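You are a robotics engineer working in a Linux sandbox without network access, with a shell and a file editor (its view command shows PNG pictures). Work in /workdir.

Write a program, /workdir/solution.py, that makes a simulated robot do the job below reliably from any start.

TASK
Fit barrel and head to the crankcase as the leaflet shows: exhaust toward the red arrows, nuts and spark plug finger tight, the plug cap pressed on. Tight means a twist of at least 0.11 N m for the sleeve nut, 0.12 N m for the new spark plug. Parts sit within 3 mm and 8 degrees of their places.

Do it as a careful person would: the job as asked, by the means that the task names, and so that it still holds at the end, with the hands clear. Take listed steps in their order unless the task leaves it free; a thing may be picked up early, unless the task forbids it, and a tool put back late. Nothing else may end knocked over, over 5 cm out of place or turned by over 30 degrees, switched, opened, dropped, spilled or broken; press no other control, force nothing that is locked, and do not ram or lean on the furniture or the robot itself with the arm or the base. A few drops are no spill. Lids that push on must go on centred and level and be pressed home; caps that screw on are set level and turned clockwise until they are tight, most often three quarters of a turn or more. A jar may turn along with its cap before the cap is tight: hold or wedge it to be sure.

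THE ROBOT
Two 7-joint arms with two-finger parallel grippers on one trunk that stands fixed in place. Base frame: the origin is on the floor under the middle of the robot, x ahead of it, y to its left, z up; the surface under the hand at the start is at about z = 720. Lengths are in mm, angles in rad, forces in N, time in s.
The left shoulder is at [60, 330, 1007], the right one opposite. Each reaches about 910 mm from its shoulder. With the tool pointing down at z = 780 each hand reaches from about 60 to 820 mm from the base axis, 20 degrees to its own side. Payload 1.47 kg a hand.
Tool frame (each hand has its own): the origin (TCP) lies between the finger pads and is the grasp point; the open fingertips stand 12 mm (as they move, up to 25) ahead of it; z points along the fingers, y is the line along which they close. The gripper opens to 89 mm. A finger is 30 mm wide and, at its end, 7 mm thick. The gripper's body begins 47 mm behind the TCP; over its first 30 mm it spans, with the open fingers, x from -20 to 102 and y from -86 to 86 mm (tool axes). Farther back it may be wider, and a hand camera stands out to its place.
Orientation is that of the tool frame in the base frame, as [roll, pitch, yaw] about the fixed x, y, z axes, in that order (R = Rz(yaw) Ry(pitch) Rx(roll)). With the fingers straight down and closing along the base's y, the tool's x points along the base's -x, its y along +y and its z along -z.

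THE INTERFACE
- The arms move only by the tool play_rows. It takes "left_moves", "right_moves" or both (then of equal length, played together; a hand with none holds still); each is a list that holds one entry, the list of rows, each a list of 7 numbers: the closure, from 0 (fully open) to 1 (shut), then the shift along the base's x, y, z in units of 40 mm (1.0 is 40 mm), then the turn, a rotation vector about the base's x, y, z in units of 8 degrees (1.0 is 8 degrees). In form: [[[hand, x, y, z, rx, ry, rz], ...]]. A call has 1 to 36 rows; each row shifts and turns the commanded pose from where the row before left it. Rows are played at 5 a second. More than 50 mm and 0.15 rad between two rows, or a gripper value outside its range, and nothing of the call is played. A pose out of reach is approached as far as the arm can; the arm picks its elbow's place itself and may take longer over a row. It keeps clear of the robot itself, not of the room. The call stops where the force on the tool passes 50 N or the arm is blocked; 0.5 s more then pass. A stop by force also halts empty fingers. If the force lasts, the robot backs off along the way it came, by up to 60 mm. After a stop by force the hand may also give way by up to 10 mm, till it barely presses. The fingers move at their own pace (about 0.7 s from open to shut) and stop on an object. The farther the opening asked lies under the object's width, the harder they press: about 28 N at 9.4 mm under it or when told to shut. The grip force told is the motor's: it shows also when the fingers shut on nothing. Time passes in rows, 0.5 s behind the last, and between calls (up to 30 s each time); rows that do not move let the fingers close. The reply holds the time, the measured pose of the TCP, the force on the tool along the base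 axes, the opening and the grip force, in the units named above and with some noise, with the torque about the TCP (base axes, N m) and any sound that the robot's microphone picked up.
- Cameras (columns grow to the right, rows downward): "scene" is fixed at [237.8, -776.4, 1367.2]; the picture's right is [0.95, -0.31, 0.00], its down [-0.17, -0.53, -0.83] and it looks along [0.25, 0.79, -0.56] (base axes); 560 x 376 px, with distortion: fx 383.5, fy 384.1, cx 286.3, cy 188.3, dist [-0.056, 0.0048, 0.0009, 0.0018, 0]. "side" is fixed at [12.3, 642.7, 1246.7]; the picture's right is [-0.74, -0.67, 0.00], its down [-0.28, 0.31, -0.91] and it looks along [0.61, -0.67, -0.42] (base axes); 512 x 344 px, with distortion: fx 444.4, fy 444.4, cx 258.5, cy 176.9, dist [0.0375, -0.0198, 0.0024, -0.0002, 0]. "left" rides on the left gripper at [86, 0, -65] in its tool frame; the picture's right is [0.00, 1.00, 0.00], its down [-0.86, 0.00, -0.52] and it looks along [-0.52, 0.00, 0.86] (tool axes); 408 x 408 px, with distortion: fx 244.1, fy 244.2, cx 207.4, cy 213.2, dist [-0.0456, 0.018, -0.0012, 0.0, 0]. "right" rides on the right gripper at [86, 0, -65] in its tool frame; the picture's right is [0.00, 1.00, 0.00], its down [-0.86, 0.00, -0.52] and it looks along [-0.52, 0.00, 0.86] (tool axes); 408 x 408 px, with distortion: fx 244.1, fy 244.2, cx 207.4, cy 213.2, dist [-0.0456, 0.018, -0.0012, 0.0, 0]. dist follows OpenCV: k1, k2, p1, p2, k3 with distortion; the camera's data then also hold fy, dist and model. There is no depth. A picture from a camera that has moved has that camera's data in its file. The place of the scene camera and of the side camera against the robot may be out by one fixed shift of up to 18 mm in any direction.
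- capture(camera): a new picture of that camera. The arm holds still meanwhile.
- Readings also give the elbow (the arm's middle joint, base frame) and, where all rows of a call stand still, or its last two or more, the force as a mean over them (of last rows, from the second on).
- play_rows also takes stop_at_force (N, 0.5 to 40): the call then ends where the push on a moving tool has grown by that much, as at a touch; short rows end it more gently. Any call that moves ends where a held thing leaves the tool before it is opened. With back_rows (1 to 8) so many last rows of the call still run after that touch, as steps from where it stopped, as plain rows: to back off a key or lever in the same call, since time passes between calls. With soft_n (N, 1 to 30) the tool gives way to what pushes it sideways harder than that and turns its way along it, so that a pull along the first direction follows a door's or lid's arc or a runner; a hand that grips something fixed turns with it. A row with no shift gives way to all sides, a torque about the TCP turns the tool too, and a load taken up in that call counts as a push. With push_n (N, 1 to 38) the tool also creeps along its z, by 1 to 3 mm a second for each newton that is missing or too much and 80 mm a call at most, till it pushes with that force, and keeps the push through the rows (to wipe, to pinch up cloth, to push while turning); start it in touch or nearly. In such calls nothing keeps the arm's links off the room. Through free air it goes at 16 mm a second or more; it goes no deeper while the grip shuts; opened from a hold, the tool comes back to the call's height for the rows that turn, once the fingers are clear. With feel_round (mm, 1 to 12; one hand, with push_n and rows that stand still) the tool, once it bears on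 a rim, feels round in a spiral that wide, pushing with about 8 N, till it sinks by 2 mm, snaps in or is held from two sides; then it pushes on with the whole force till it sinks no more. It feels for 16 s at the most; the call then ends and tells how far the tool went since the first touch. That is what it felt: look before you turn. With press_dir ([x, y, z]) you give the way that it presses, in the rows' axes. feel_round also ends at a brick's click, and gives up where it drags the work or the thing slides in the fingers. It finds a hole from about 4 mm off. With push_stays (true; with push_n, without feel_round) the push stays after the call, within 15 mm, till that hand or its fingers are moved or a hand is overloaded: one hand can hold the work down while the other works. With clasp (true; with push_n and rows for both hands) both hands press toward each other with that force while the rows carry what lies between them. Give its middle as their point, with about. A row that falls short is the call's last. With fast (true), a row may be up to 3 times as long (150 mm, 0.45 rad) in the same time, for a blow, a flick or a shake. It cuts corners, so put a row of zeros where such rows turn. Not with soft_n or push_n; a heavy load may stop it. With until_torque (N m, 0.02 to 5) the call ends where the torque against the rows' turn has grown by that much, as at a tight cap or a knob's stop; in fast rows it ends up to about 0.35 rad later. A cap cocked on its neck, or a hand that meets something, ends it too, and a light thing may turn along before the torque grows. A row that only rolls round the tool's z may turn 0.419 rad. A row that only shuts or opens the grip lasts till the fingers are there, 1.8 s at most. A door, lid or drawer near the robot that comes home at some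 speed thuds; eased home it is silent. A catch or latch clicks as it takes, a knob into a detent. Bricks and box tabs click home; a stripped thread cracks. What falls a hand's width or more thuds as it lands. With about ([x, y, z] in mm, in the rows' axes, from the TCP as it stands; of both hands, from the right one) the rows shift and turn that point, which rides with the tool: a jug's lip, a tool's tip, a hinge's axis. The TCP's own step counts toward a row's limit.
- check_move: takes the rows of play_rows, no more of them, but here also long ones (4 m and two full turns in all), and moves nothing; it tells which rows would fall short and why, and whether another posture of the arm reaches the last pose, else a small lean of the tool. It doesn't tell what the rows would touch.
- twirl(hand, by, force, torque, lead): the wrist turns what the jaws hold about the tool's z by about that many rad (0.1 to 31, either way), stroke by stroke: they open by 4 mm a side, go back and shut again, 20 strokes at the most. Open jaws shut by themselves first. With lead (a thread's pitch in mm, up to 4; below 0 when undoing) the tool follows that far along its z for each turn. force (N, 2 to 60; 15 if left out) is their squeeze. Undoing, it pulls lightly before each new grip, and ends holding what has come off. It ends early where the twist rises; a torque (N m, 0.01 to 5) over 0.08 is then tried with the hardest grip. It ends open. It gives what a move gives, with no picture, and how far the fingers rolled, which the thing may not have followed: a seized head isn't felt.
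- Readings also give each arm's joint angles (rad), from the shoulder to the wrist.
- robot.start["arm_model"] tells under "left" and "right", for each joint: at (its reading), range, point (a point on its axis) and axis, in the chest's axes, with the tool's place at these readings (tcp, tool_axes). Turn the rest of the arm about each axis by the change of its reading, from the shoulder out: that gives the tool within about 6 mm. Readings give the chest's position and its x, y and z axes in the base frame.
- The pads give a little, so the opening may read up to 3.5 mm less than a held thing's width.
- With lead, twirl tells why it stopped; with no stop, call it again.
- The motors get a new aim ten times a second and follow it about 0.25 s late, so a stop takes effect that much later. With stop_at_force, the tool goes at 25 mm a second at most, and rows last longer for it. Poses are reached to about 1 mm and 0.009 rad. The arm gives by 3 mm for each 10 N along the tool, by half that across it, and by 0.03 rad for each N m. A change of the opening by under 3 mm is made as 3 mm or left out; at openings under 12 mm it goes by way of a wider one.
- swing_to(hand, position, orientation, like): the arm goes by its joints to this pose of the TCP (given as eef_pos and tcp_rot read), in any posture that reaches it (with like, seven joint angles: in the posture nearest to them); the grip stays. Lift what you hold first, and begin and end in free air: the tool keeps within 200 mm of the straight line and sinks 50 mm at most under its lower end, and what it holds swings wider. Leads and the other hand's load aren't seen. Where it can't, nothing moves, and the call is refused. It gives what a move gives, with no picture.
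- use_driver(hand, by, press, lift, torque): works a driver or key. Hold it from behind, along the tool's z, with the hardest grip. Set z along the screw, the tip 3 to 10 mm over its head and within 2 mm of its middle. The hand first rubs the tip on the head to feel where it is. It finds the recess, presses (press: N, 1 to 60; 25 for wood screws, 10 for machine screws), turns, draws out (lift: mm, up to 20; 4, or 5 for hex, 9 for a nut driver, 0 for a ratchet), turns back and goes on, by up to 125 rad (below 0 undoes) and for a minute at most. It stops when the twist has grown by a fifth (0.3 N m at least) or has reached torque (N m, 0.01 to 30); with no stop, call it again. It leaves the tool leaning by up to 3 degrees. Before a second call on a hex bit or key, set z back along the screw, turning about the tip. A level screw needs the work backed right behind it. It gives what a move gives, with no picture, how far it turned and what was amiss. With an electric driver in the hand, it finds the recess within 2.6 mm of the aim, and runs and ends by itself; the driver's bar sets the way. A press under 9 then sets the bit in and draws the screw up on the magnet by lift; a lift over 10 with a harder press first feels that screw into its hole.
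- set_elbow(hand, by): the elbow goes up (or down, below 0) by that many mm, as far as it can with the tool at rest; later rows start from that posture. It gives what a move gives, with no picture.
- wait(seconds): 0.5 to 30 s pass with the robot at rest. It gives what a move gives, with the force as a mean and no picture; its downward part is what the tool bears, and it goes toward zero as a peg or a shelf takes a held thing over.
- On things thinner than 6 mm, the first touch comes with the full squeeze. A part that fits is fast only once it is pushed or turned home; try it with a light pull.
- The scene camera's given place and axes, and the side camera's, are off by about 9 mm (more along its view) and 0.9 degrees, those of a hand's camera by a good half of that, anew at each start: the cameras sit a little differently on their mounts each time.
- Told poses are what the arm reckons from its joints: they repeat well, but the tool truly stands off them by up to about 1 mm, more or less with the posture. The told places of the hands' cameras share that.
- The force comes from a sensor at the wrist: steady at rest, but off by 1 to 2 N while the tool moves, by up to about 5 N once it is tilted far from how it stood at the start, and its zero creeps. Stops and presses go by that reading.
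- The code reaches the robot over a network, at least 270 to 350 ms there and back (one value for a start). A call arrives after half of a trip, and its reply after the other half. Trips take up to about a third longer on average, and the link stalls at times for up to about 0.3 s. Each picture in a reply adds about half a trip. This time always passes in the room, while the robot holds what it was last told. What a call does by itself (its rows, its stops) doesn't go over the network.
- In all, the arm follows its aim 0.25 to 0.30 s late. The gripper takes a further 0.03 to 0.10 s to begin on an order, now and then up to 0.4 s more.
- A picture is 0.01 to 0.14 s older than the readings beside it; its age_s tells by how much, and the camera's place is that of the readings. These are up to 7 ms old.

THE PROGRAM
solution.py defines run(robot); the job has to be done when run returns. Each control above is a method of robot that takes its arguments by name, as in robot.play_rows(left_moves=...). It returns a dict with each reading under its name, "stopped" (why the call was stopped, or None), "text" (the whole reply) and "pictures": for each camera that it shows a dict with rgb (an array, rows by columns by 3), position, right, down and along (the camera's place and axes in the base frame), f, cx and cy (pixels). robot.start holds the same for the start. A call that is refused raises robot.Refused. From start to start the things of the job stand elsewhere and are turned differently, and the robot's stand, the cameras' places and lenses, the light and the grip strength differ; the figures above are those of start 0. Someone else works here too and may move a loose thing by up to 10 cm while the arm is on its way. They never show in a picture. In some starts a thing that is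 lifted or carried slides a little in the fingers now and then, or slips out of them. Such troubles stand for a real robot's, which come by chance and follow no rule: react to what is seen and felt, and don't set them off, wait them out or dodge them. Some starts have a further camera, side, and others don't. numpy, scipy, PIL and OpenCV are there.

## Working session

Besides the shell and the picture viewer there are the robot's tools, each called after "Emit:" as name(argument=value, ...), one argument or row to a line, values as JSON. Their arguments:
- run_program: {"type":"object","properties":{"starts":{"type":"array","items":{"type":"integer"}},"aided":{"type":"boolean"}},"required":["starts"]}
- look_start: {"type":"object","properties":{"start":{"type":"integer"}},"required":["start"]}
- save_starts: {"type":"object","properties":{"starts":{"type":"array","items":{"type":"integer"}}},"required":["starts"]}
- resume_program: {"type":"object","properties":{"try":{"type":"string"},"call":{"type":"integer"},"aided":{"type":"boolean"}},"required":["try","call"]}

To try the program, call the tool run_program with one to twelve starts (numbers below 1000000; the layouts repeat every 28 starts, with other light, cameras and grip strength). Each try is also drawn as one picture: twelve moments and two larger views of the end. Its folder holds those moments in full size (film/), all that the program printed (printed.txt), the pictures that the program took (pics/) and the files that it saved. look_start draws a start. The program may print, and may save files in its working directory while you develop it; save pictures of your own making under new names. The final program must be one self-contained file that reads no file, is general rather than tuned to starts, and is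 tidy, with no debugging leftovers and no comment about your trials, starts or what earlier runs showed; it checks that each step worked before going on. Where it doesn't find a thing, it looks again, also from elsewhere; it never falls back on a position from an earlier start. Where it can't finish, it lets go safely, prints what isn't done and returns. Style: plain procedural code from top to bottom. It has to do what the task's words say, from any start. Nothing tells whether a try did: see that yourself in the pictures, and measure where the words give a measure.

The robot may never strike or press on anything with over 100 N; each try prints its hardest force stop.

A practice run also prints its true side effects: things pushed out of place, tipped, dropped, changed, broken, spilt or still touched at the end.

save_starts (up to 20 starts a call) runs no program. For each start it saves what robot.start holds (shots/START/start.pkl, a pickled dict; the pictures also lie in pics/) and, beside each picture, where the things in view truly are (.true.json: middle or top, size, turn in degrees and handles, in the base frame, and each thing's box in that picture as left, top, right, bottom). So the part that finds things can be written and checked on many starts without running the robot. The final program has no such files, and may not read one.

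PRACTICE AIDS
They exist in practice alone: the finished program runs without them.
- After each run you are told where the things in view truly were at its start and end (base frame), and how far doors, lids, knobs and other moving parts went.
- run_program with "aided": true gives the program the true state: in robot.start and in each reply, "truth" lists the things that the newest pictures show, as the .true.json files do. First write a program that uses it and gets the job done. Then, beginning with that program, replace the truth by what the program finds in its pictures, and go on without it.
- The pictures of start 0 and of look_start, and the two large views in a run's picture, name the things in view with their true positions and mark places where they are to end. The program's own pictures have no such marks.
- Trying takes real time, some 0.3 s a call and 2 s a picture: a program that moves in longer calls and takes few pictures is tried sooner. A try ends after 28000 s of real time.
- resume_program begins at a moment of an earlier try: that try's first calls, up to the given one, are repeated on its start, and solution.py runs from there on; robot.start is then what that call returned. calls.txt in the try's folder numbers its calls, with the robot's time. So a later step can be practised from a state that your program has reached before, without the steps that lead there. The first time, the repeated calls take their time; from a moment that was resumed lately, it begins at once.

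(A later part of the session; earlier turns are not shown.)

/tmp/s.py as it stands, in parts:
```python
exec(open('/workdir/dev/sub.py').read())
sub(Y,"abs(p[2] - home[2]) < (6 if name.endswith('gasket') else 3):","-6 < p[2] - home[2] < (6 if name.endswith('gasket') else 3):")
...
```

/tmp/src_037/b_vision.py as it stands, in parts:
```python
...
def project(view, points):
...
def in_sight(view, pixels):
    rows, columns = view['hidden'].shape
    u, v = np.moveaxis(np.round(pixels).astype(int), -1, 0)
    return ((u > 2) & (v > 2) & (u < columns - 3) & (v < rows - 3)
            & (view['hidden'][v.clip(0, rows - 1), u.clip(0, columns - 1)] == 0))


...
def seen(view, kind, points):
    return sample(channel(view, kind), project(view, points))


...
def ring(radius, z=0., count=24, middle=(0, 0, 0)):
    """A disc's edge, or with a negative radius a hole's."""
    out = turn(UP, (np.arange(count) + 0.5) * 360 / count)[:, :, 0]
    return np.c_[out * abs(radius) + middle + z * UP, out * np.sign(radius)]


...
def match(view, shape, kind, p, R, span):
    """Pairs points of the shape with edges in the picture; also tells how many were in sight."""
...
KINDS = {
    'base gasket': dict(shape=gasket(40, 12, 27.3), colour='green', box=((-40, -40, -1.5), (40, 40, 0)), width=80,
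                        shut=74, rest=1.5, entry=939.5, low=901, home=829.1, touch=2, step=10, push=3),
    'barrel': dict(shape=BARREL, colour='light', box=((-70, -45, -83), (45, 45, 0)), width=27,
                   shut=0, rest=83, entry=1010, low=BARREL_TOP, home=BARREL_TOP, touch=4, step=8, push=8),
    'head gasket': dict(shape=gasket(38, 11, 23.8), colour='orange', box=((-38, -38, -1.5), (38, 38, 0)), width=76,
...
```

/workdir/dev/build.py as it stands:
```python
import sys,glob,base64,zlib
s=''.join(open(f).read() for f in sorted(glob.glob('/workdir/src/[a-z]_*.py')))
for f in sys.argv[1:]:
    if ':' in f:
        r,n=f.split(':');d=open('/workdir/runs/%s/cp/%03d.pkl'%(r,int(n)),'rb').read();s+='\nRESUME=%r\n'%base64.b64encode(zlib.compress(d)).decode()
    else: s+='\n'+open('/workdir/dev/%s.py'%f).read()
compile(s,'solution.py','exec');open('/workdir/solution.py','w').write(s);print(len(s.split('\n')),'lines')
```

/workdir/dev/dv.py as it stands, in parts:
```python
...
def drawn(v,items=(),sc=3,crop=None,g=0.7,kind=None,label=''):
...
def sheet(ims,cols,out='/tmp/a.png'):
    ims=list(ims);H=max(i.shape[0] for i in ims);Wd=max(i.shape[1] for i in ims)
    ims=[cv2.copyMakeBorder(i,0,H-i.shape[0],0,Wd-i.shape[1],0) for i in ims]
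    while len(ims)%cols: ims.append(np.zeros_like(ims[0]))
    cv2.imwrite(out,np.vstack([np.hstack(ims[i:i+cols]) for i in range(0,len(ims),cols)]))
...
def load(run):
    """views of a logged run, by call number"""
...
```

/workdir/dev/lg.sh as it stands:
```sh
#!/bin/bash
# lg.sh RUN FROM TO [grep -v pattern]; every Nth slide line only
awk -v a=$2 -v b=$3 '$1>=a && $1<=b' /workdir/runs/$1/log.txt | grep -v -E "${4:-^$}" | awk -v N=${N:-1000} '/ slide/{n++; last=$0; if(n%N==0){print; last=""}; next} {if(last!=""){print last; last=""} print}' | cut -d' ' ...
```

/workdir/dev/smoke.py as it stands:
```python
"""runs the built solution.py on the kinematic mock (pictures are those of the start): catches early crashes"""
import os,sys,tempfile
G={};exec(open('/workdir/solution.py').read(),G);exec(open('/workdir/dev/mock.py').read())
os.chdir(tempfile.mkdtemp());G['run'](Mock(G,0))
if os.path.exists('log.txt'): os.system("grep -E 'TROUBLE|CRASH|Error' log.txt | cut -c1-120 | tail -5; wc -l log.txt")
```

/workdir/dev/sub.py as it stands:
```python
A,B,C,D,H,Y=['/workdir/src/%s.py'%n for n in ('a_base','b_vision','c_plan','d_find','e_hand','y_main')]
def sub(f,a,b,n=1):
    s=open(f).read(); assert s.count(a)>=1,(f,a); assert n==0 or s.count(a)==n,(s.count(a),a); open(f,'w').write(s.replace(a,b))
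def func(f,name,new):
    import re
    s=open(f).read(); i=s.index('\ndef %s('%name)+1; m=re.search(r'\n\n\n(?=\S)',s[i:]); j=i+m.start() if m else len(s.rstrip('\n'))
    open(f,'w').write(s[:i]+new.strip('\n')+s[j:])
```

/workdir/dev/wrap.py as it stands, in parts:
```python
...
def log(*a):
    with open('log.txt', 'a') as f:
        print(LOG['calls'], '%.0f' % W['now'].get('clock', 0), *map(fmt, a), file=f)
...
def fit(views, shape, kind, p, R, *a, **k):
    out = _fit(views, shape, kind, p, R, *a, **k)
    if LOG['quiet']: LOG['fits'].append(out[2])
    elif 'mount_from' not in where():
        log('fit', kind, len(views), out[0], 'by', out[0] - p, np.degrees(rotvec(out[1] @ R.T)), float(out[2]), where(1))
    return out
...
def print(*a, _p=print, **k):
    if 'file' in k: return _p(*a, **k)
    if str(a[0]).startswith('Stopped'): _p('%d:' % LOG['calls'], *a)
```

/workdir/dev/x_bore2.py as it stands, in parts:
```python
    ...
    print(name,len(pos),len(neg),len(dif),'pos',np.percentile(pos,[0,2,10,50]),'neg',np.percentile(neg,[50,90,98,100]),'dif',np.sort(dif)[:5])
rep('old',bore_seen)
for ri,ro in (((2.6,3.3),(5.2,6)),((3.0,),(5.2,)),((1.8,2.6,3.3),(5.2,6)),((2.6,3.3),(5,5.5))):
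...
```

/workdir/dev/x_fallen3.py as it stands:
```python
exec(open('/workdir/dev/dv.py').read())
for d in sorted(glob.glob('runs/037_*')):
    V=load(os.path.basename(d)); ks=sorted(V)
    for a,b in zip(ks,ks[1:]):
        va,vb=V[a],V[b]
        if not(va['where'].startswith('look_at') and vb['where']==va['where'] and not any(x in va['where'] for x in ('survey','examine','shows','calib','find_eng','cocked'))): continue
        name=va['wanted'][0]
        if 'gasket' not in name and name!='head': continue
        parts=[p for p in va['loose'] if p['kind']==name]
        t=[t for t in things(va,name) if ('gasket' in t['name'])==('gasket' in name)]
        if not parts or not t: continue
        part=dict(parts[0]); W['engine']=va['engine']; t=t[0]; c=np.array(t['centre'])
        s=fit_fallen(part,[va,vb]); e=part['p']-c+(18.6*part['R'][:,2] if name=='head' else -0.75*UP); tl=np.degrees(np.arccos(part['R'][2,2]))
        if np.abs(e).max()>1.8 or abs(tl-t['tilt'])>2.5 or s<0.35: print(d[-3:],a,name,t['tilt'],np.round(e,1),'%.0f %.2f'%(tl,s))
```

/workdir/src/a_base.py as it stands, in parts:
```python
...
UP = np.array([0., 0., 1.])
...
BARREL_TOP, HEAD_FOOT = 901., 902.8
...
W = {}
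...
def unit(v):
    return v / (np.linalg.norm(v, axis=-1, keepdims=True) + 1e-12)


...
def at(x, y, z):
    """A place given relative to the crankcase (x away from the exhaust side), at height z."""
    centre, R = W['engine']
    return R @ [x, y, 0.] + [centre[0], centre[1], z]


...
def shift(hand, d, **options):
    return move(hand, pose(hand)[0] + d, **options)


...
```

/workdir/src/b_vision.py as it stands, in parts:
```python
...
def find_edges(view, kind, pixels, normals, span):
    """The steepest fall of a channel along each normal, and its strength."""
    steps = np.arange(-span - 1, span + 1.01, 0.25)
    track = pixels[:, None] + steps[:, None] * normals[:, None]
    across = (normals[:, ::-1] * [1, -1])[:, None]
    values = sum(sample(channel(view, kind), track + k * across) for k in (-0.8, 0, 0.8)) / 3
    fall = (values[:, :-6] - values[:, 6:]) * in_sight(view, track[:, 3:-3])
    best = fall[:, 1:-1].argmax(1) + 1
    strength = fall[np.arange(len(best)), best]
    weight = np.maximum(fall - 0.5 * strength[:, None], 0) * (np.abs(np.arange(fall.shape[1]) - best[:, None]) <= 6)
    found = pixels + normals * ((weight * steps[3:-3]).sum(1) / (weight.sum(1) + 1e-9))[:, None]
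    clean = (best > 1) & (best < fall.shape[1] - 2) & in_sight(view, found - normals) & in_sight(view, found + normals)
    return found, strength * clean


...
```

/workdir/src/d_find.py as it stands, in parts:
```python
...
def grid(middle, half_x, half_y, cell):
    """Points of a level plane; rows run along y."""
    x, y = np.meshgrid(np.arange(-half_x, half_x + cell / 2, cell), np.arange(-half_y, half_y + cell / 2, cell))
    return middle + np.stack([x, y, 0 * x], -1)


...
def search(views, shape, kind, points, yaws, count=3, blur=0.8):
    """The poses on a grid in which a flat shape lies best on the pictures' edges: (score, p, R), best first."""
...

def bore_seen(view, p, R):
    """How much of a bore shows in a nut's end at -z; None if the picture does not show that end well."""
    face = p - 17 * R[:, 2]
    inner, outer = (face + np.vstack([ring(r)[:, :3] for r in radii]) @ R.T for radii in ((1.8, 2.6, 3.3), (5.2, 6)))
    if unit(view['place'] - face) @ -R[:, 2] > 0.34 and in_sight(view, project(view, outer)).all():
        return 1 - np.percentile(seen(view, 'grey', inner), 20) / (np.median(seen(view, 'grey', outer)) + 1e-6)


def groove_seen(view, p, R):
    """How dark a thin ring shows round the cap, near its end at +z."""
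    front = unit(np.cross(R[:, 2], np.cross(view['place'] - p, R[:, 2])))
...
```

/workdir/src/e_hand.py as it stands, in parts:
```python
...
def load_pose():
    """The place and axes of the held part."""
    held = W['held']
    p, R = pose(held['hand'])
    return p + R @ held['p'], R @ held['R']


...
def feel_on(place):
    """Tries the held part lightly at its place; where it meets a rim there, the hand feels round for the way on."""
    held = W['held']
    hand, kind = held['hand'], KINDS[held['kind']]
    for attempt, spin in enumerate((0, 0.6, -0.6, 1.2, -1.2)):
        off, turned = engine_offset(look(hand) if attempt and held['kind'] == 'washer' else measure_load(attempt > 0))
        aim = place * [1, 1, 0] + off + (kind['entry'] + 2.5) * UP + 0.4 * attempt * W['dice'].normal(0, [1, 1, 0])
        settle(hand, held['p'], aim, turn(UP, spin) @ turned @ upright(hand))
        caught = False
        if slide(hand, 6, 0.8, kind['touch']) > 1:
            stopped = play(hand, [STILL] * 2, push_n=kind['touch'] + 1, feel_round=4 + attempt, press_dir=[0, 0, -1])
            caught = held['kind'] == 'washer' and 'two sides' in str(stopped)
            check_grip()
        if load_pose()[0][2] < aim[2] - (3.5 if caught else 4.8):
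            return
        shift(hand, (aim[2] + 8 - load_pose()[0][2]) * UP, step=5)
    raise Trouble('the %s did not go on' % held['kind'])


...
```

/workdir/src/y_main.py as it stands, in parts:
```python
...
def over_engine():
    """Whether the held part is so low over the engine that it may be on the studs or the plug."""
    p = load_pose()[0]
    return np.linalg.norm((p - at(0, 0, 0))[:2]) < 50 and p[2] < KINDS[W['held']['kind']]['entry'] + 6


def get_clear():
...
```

View /tmp/a.png

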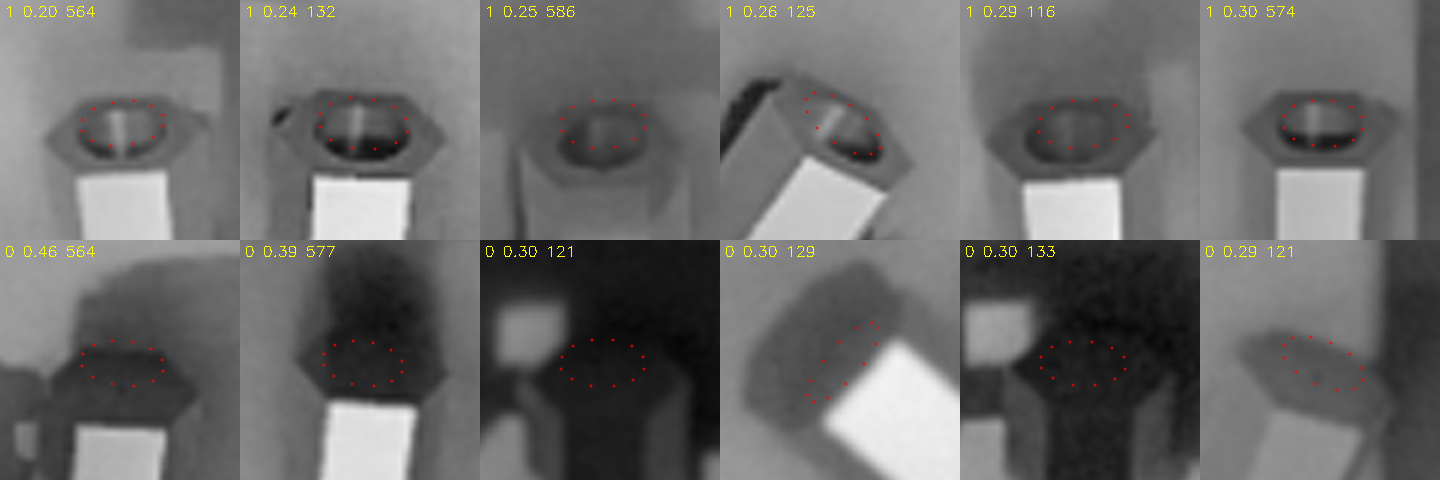

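```bash
cd /workdir; python - <<'E'
exec(open('dev/sub.py').read())
func(D,'bore_seen','''
def bore_seen(view, p, R):
    """How much a bore's rim shows, spoke by spoke, in a nut's end at -z; None if the picture does not show that end well."""
    face, rings = p - 17 * R[:, 2], [ring(radius)[:, :3] for radius in (3.3, 5.2)]
    spots = face + (grid(np.zeros(3), 0.5, 0.5, 0.5).reshape(-1, 1, 1, 3) + rings) @ R.T
    if unit(view['place'] - face) @ -R[:, 2] > 0.34 and in_sight(view, project(view, spots)).all():
        inner, outer = np.moveaxis(seen(view, 'grey', spots), 1, 0)
        return np.percentile(1 - inner / (outer + 1e-6), 65, axis=1).max()
    return None
''')
sub(H,"""        if load_pose()[0][2] < aim[2] - (3.5 if caught else 4.8):
            return
        shift(hand, (aim[2] + 8 - load_pose()[0][2]) * UP, step=5)""",
"""        gone = load_pose()[0] - aim
        if gone[2] < (-3.5 if caught else -4.8) and np.hypot(*gone[:2]) < 7.5:
            return
        shift(hand, (8 - gone[2]) * UP, step=5)""")
E
python dev/x_bore2.py | head -1
cat > dev/x_gone.py <<'E'
import sys,glob,re,numpy as np
out={}
for f in sorted(sum([glob.glob('runs/%s_*/log.txt'%r) for r in sys.argv[1:]],[])):
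    last=None;name=None
    for l in open(f):
        m=re.search(r'load (.*?) \[',l)
        if m: name=m[1]
        m=re.search(r'\. [lr] \[(\S+) (\S+) (\S+)\].*(slide<feel_on|feel_on<put_on)(.*)',l)
        if m:
            p=np.array(m.groups()[:3],float)
            if m[4].startswith('slide'): last=p
            elif last is not None:
                if p[2]<last[2]-2: out.setdefault(name,[]).append(round(np.hypot(*(p-last)[:2]),1))
                last=None
for k,v in out.items(): print(k,len(v),[float(x) for x in sorted(v)[-8:]])
E
python dev/x_gone.py 034 035 037 040; W=150 dev/lg.sh 040_start564 120 160 "travel<|look_at<survey|settle|slide|fit steel|jaws"
```

```text
old 81 83 80 pos [0.24 0.25 0.36 0.54] neg [0.06 0.21 0.29 0.31] dif [0.14 0.19 0.19 0.2  0.22]
barrel 6 [0.3, 2.0, 2.1, 2.3, 2.4, 3.5]
washer 93 [3.2, 3.4, 3.5, 3.5, 4.0, 4.1, 9.8, 11.8]
nut 36 [2.3, 2.4, 2.4, 2.6, 2.8, 3.5, 3.8, 7.1]
head 5 [1.3, 2.5, 3.3, 3.5, 3.5]
plug 3 [0.4, 1.1, 3.5]
base gasket 10 [1.0, 1.2, 1.4, 1.5, 1.6, 1.8, 1.9, 2.1]
head gasket 3 [0.6, 1.2, 1.4]
120 l [689.4 -5.3 1025.7] [-0.6 -0.3 0.3] 0.00 w36.9/0 let_go 
123 look l look_at<shows_in_place 
123 fit light 1 [693.5 25.9 902] by [0.9 0.2 1] [0 0 0.3] 0.79 shows_in_place
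123 fit light 1 [693.3 25.9 902.4] by [0.7 0.2 -5.6] [0 0 0.2] 0.80 shows_in_place
123 DONE barrel cpu 12
127 look l take 
127 fit orange 1 [762.6 325.9 745.5] by [-0.3 1.8 0] [0 0 0.4] 0.34 take
127 TROUBLE the head gasket is not where it was take
128 l [758.8 324.7 780] [-1.1 0 0.1] -0.01 w88.4/0 get_clear<recover 
157 fit orange 1 [761.9 322.8 745.5] by [-0.3 -0.6 0] [0 0 0.3] 0.64 survey
157 fit light 1 [601.6 364.1 732] by [-0.1 0.2 0] [0 0 2] 0.62 survey
159 look l look_at 
```

```bash
cd /workdir; python - <<'E'
exec(open('dev/sub.py').read())
sub(H,"""        gone = load_pose()[0] - aim
        if gone[2] < (-3.5 if caught else -4.8) and np.hypot(*gone[:2]) < 7.5:
            return
        shift(hand, (8 - gone[2]) * UP, step=5)""",
"""        p = load_pose()[0]
        if p[2] < aim[2] - (3.5 if caught else 4.8) and np.linalg.norm((p - place - off)[:2]) < 7:
            return
        shift(hand, (aim[2] + 8 - p[2]) * UP, step=5)""")
E
cat > /tmp/x.py <<'E'
exec(open('/workdir/dev/dv.py').read())
ims=[]
for name in ('head gasket','base gasket'):
  for d in sorted(glob.glob('runs/040_*')):
    V=load(os.path.basename(d))
    for k,v in V.items():
        if v['where'].startswith('take') and v['wanted'][0]==name:
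            part=[q for q in v['loose'] if q['kind']==name][0]; K=KINDS[name]
            p,R,s=fit([v],K['shape'],K['colour'],part['p'],part['R'],(4,4,0,0,0,6)); out=[]
            for sh in (K['shape'][:52],K['shape'][52:92],K['shape'][92:]):
                pts,n,f,c=match(v,sh,K['colour'],p,R,3); m=((f-project(v,pts@R.T+p))*n).sum(1); out.append('%d/%d %.2f±%.2f'%(len(m),c,np.median(m),np.std(m)))
            print(d[-3:],name[:4],'%.2f'%s,out)
            if name=='head gasket' and s<0.5 and len(ims)<2: ims.append(drawn(v,[(K['shape'],p,R)],3,(110,)));ims.append(drawn(v,[(K['shape'],p,R)],3,(110,),kind='orange'))
sheet(ims,4)
E
python /tmp/x.py; grep -B3 -A6 "feel_on<put_on" runs/03[457]_*/log.txt >/dev/null
```

```text
560 head 0.57 ['52/52 0.47±0.50', '40/40 0.85±0.39', '47/48 0.47±0.58']
564 head 0.34 ['49/52 0.82±0.57', '40/40 1.07±0.58', '48/48 0.69±0.83']
564 head 0.44 ['52/52 0.94±0.64', '40/40 0.88±0.55', '48/48 0.81±0.59']
565 head 0.57 ['52/52 0.76±0.39', '40/40 0.52±0.43', '48/48 0.45±0.61']
566 head 0.64 ['52/52 0.53±0.40', '40/40 0.54±0.47', '48/48 0.35±0.66']
568 head 0.46 ['52/52 1.02±0.59', '40/40 0.79±0.51', '47/48 0.63±0.85']
574 head 0.54 ['52/52 0.86±0.56', '40/40 0.43±0.51', '47/48 0.40±0.72']
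576 head 0.35 ['50/52 1.07±0.33', '40/40 0.67±0.30', '48/48 0.56±0.61']
577 head 0.64 ['52/52 0.41±0.35', '40/40 0.85±0.51', '46/48 0.47±0.78']
578 head 0.61 ['52/52 0.39±0.31', '40/40 0.88±0.18', '48/48 0.61±0.54']
581 head 0.50 ['52/52 0.68±0.53', '40/40 0.77±0.53', '46/48 0.55±0.76']
586 head 0.66 ['52/52 0.80±0.38', '40/40 0.52±0.23', '48/48 0.45±0.39']
560 base 0.80 ['52/52 0.61±0.33', '40/40 0.38±0.35', '48/48 0.26±0.41']
564 base 0.89 ['52/52 0.50±0.25', '40/40 0.30±0.14', '48/48 0.05±0.25']
565 base 0.84 ['52/52 0.50±0.35', '40/40 0.06±0.20', '48/48 0.02±0.42']
566 base 0.86 ['52/52 0.43±0.35', '40/40 0.34±0.26', '48/48 0.15±0.28']
568 base 0.76 ['52/52 0.71±0.34', '40/40 0.27±0.19', '48/48 0.15±0.43']
574 base 0.80 ['52/52 0.59±0.29', '40/40 0.38±0.36', '48/48 0.25±0.41']
576 base 0.63 ['52/52 1.00±0.35', '40/40 0.06±0.13', '48/48 0.04±0.56']
577 base 0.62 ['42/52 0.50±0.43', '40/40 0.48±0.44', '44/48 0.40±0.48']
578 base 0.85 ['52/52 0.28±0.21', '40/40 0.60±0.29', '48/48 0.20±0.21']
581 base 0.56 ['52/52 0.87±0.32', '40/40 0.16±0.37', '48/48 0.28±0.54']
586 base 0.89 ['52/52 0.40±0.22', '40/40 0.43±0.35', '48/48 0.16±0.22']
```

View /tmp/a.png

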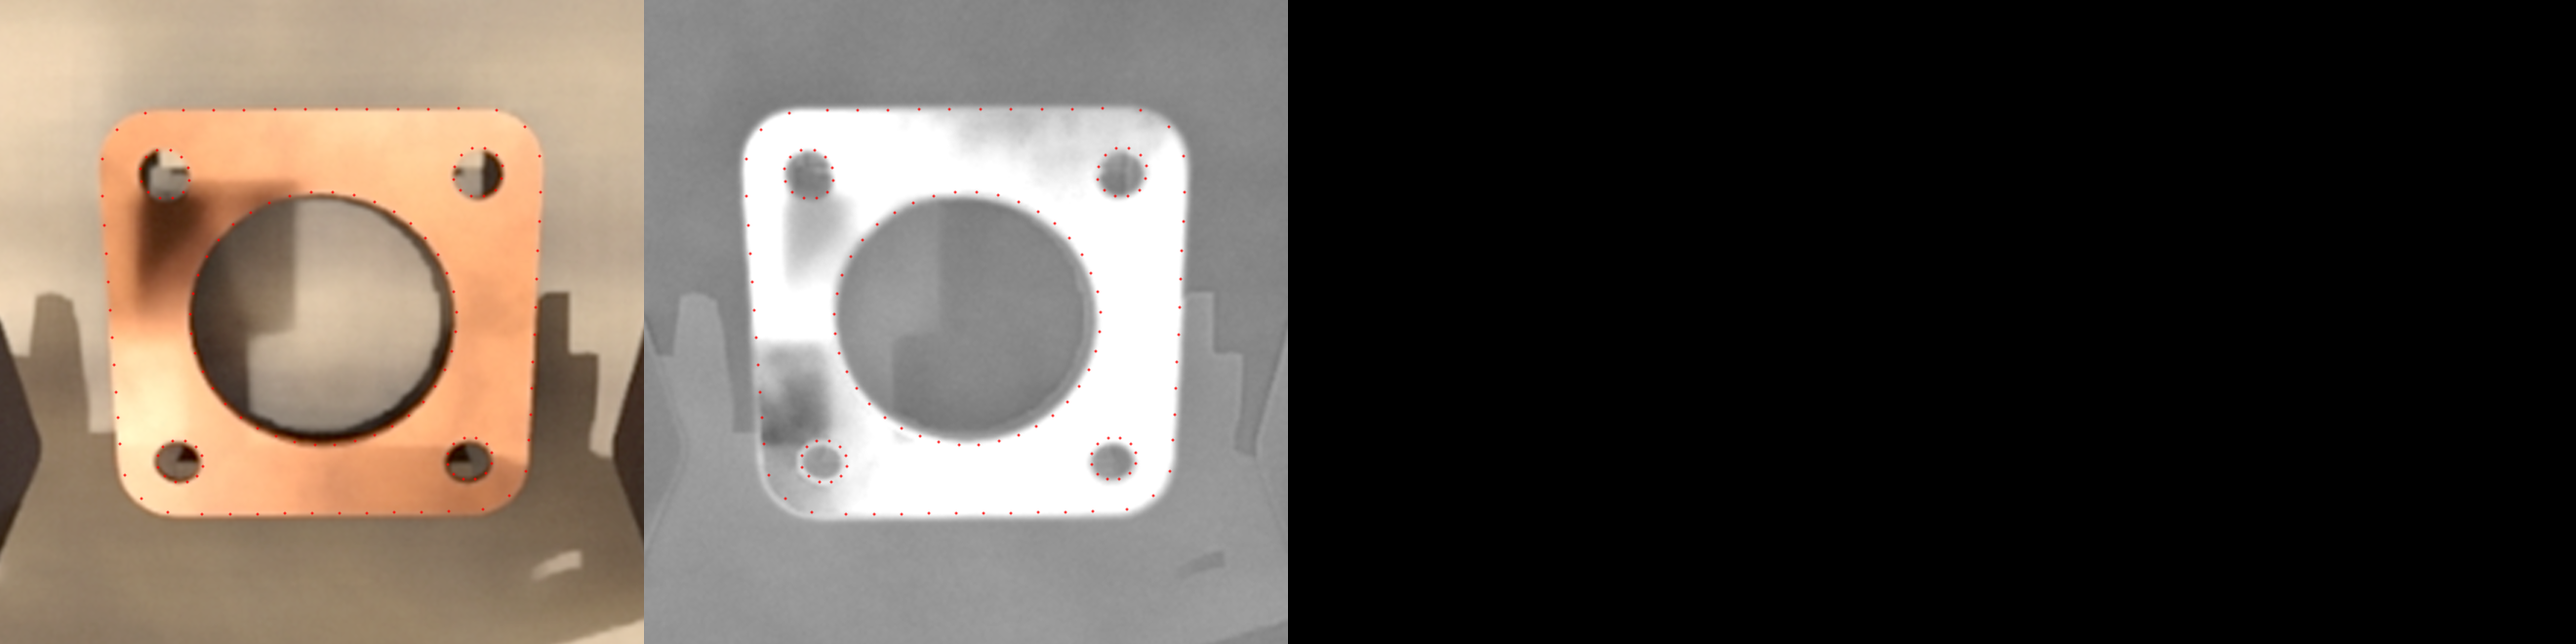

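```bash
cd /workdir; cat > /tmp/y.py <<'E'
exec(open('/workdir/dev/dv.py').read())
res={}
for d in sorted(glob.glob('runs/040_*')):
    V=load(os.path.basename(d)); K=KINDS['head gasket']
    for k,v in V.items():
        w=v['where'].split('<')[0] if not v['where'].startswith('look_at') else v['where'].split('<')[-1] if 0 else v['where']
        if v['wanted'][0]!='head gasket': continue
        if w.startswith('take'):
            part=[q for q in v['loose'] if q['kind']=='head gasket'][0]; key='take'; a=(part['p'],part['R'],(4,4,0,0,0,6))
        elif w.startswith('measure'):
            p,R=v['tool']; key='load'; a=(p+R@v['held']['p'],R@v['held']['R'],(1,1,.5,1,1,1),(5,3,2,2))
        elif 'shows' in w: key='shows'; W['engine']=v['engine']; a=(at(0,0,HEAD_FOOT),v['exhaust'],(2,2,2,0,0,2))
        else: continue
        res.setdefault(key,[]).append(fit([v],K['shape'],K['colour'],*a)[2])
    for k,v in V.items():
        if v['wanted'][0]=='barrel' and 'shows' in v['where']:
            W['engine']=v['engine']; res.setdefault('absent',[]).append(fit([v],K['shape'],K['colour'],at(0,0,HEAD_FOOT),v['exhaust'],(2,2,2,0,0,2))[2])
for k,x in res.items(): print(k,np.sort(x)[[0,1,len(x)//2,-1]])
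E
python /tmp/y.py; python - <<'E'
exec(open('dev/sub.py').read())
sub(B,'''    """The steepest fall of a channel along each normal, and its strength."""''','''    """The steepest fall of a channel along each normal, and its strength; bright copper seems to reach a little too far."""''')
sub(B,"    return found, strength * clean","    return found - 0.7 * (kind == 'orange') * normals, strength * clean")
E
echo; python /tmp/y.py; python dev/x_fallen3.py 2>/dev/null
```

```text
take [0.34 0.35 0.57 0.66]
load [0.11 0.39 0.5  0.66]
shows [0.35 0.39 0.47 0.59]
absent [0.09 0.11 0.15 0.19]

take [0.8  0.86 0.91 0.97]
load [0.11 0.57 0.81 0.97]
shows [0.39 0.39 0.49 0.71]
absent [0.07 0.12 0.14 0.26]
280 82 base gasket 3 [-0.8 -1.1 -0.2] 0 0.74
285 73 base gasket 3 [0.9 0.6 0.8] 0 0.99
285 228 head gasket 11 [ 1.2  1.3 -2.1] 10 0.73
286 73 base gasket 3 [-0.3 -0.2  0.8] 0 1.00
298 260 head gasket 4 [0.8 0.5 2.7] 4 0.51
306 279 head 0 [ 0.7 -0.3  2.1] 0 0.77
```

```bash
cd /workdir; cat > dev/slips.py <<'E'
import sys,glob,re
O=['base gasket', 'barrel', 'head gasket', 'head'] + ['washer'] * 4 + ['nut'] * 4 + ['plug', 'cap','-']
for f in sorted(sum([glob.glob('runs/%s_*/log.txt'%r) for r in sys.argv[1:]],[])):
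    n=0;prev=''
    for l in open(f):
        if ' DONE ' in l and 'survey' not in l: n+=1
        if 'TROUBLE' in l and ('left the tool' in l or 'slipped' in l): print(f.split('/')[1][4:],l.split()[0],O[n],l.split()[-1],re.search(r'\[.*?\]',prev)[0] if '[' in prev else '')
        if ' . ' in l: prev=l
E
python dev/slips.py 030 031 032 033 034 035 040
```

```text
start91 876 nut travel<lay_down [610.2 197.3 785.4]
start91 1011 nut travel<put_on [587.8 -293 1040.4]
start95 210 head travel<put_on [616.2 185.1 1066.3]
start98 165 head gasket check_grip<slide<feel_on<put_on [543.7 72.4 955.2]
start98 206 base gasket take [550.4 75.4 977.9]
start98 245 base gasket take [549.6 75.7 977.6]
start98 322 base gasket take [550.5 76.1 978.8]
start98 362 base gasket take [551.4 75 980.9]
start98 411 base gasket travel<put_on [547.7 75 996.5]
start98 452 base gasket take [548.6 75.7 978.5]
start98 495 base gasket take [549.6 76.3 978.1]
start98 530 base gasket take [550.3 75.6 978.6]
start121 397 nut travel<put_on [483.8 -410.2 834.2]
start125 89 barrel take [538.7 121.8 853.3]
start125 618 nut take [487.5 -232.4 784.4]
start129 825 nut travel<lay_down [525 -105.2 1054.3]
start132 174 head travel<put_on [572.2 82.6 1042.3]
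start133 760 washer settle<feel_on<put_on [468.3 3.8 967]
start566 98 barrel travel<put_on [466.5 192.5 1114.9]
start568 374 nut take [507.8 -258.2 784.4]
start578 505 nut travel<lay_down [713.8 -252.8 794]
start578 651 nut take [447.3 -314.2 784.6]
start581 92 barrel take [437.5 235.9 852.3]
start581 513 nut take [371.6 -290.5 784.3]
```

```bash
cd /workdir; echo "DROP, LAST = ('barrel',), 12" > dev/tw_barrel.py; python dev/build.py wrap tw_drop tw_barrel; python dev/smoke.py | tail -2; python dev/m_late.py | tail -2
```

```text
2061 lines
159 log.txt
130: Stopped: the work was not found. Not done: base gasket, barrel, head gasket, head, washer, washer, washer, washer, nut, nut, nut, nut, plug, cap.
ok
ok2
```

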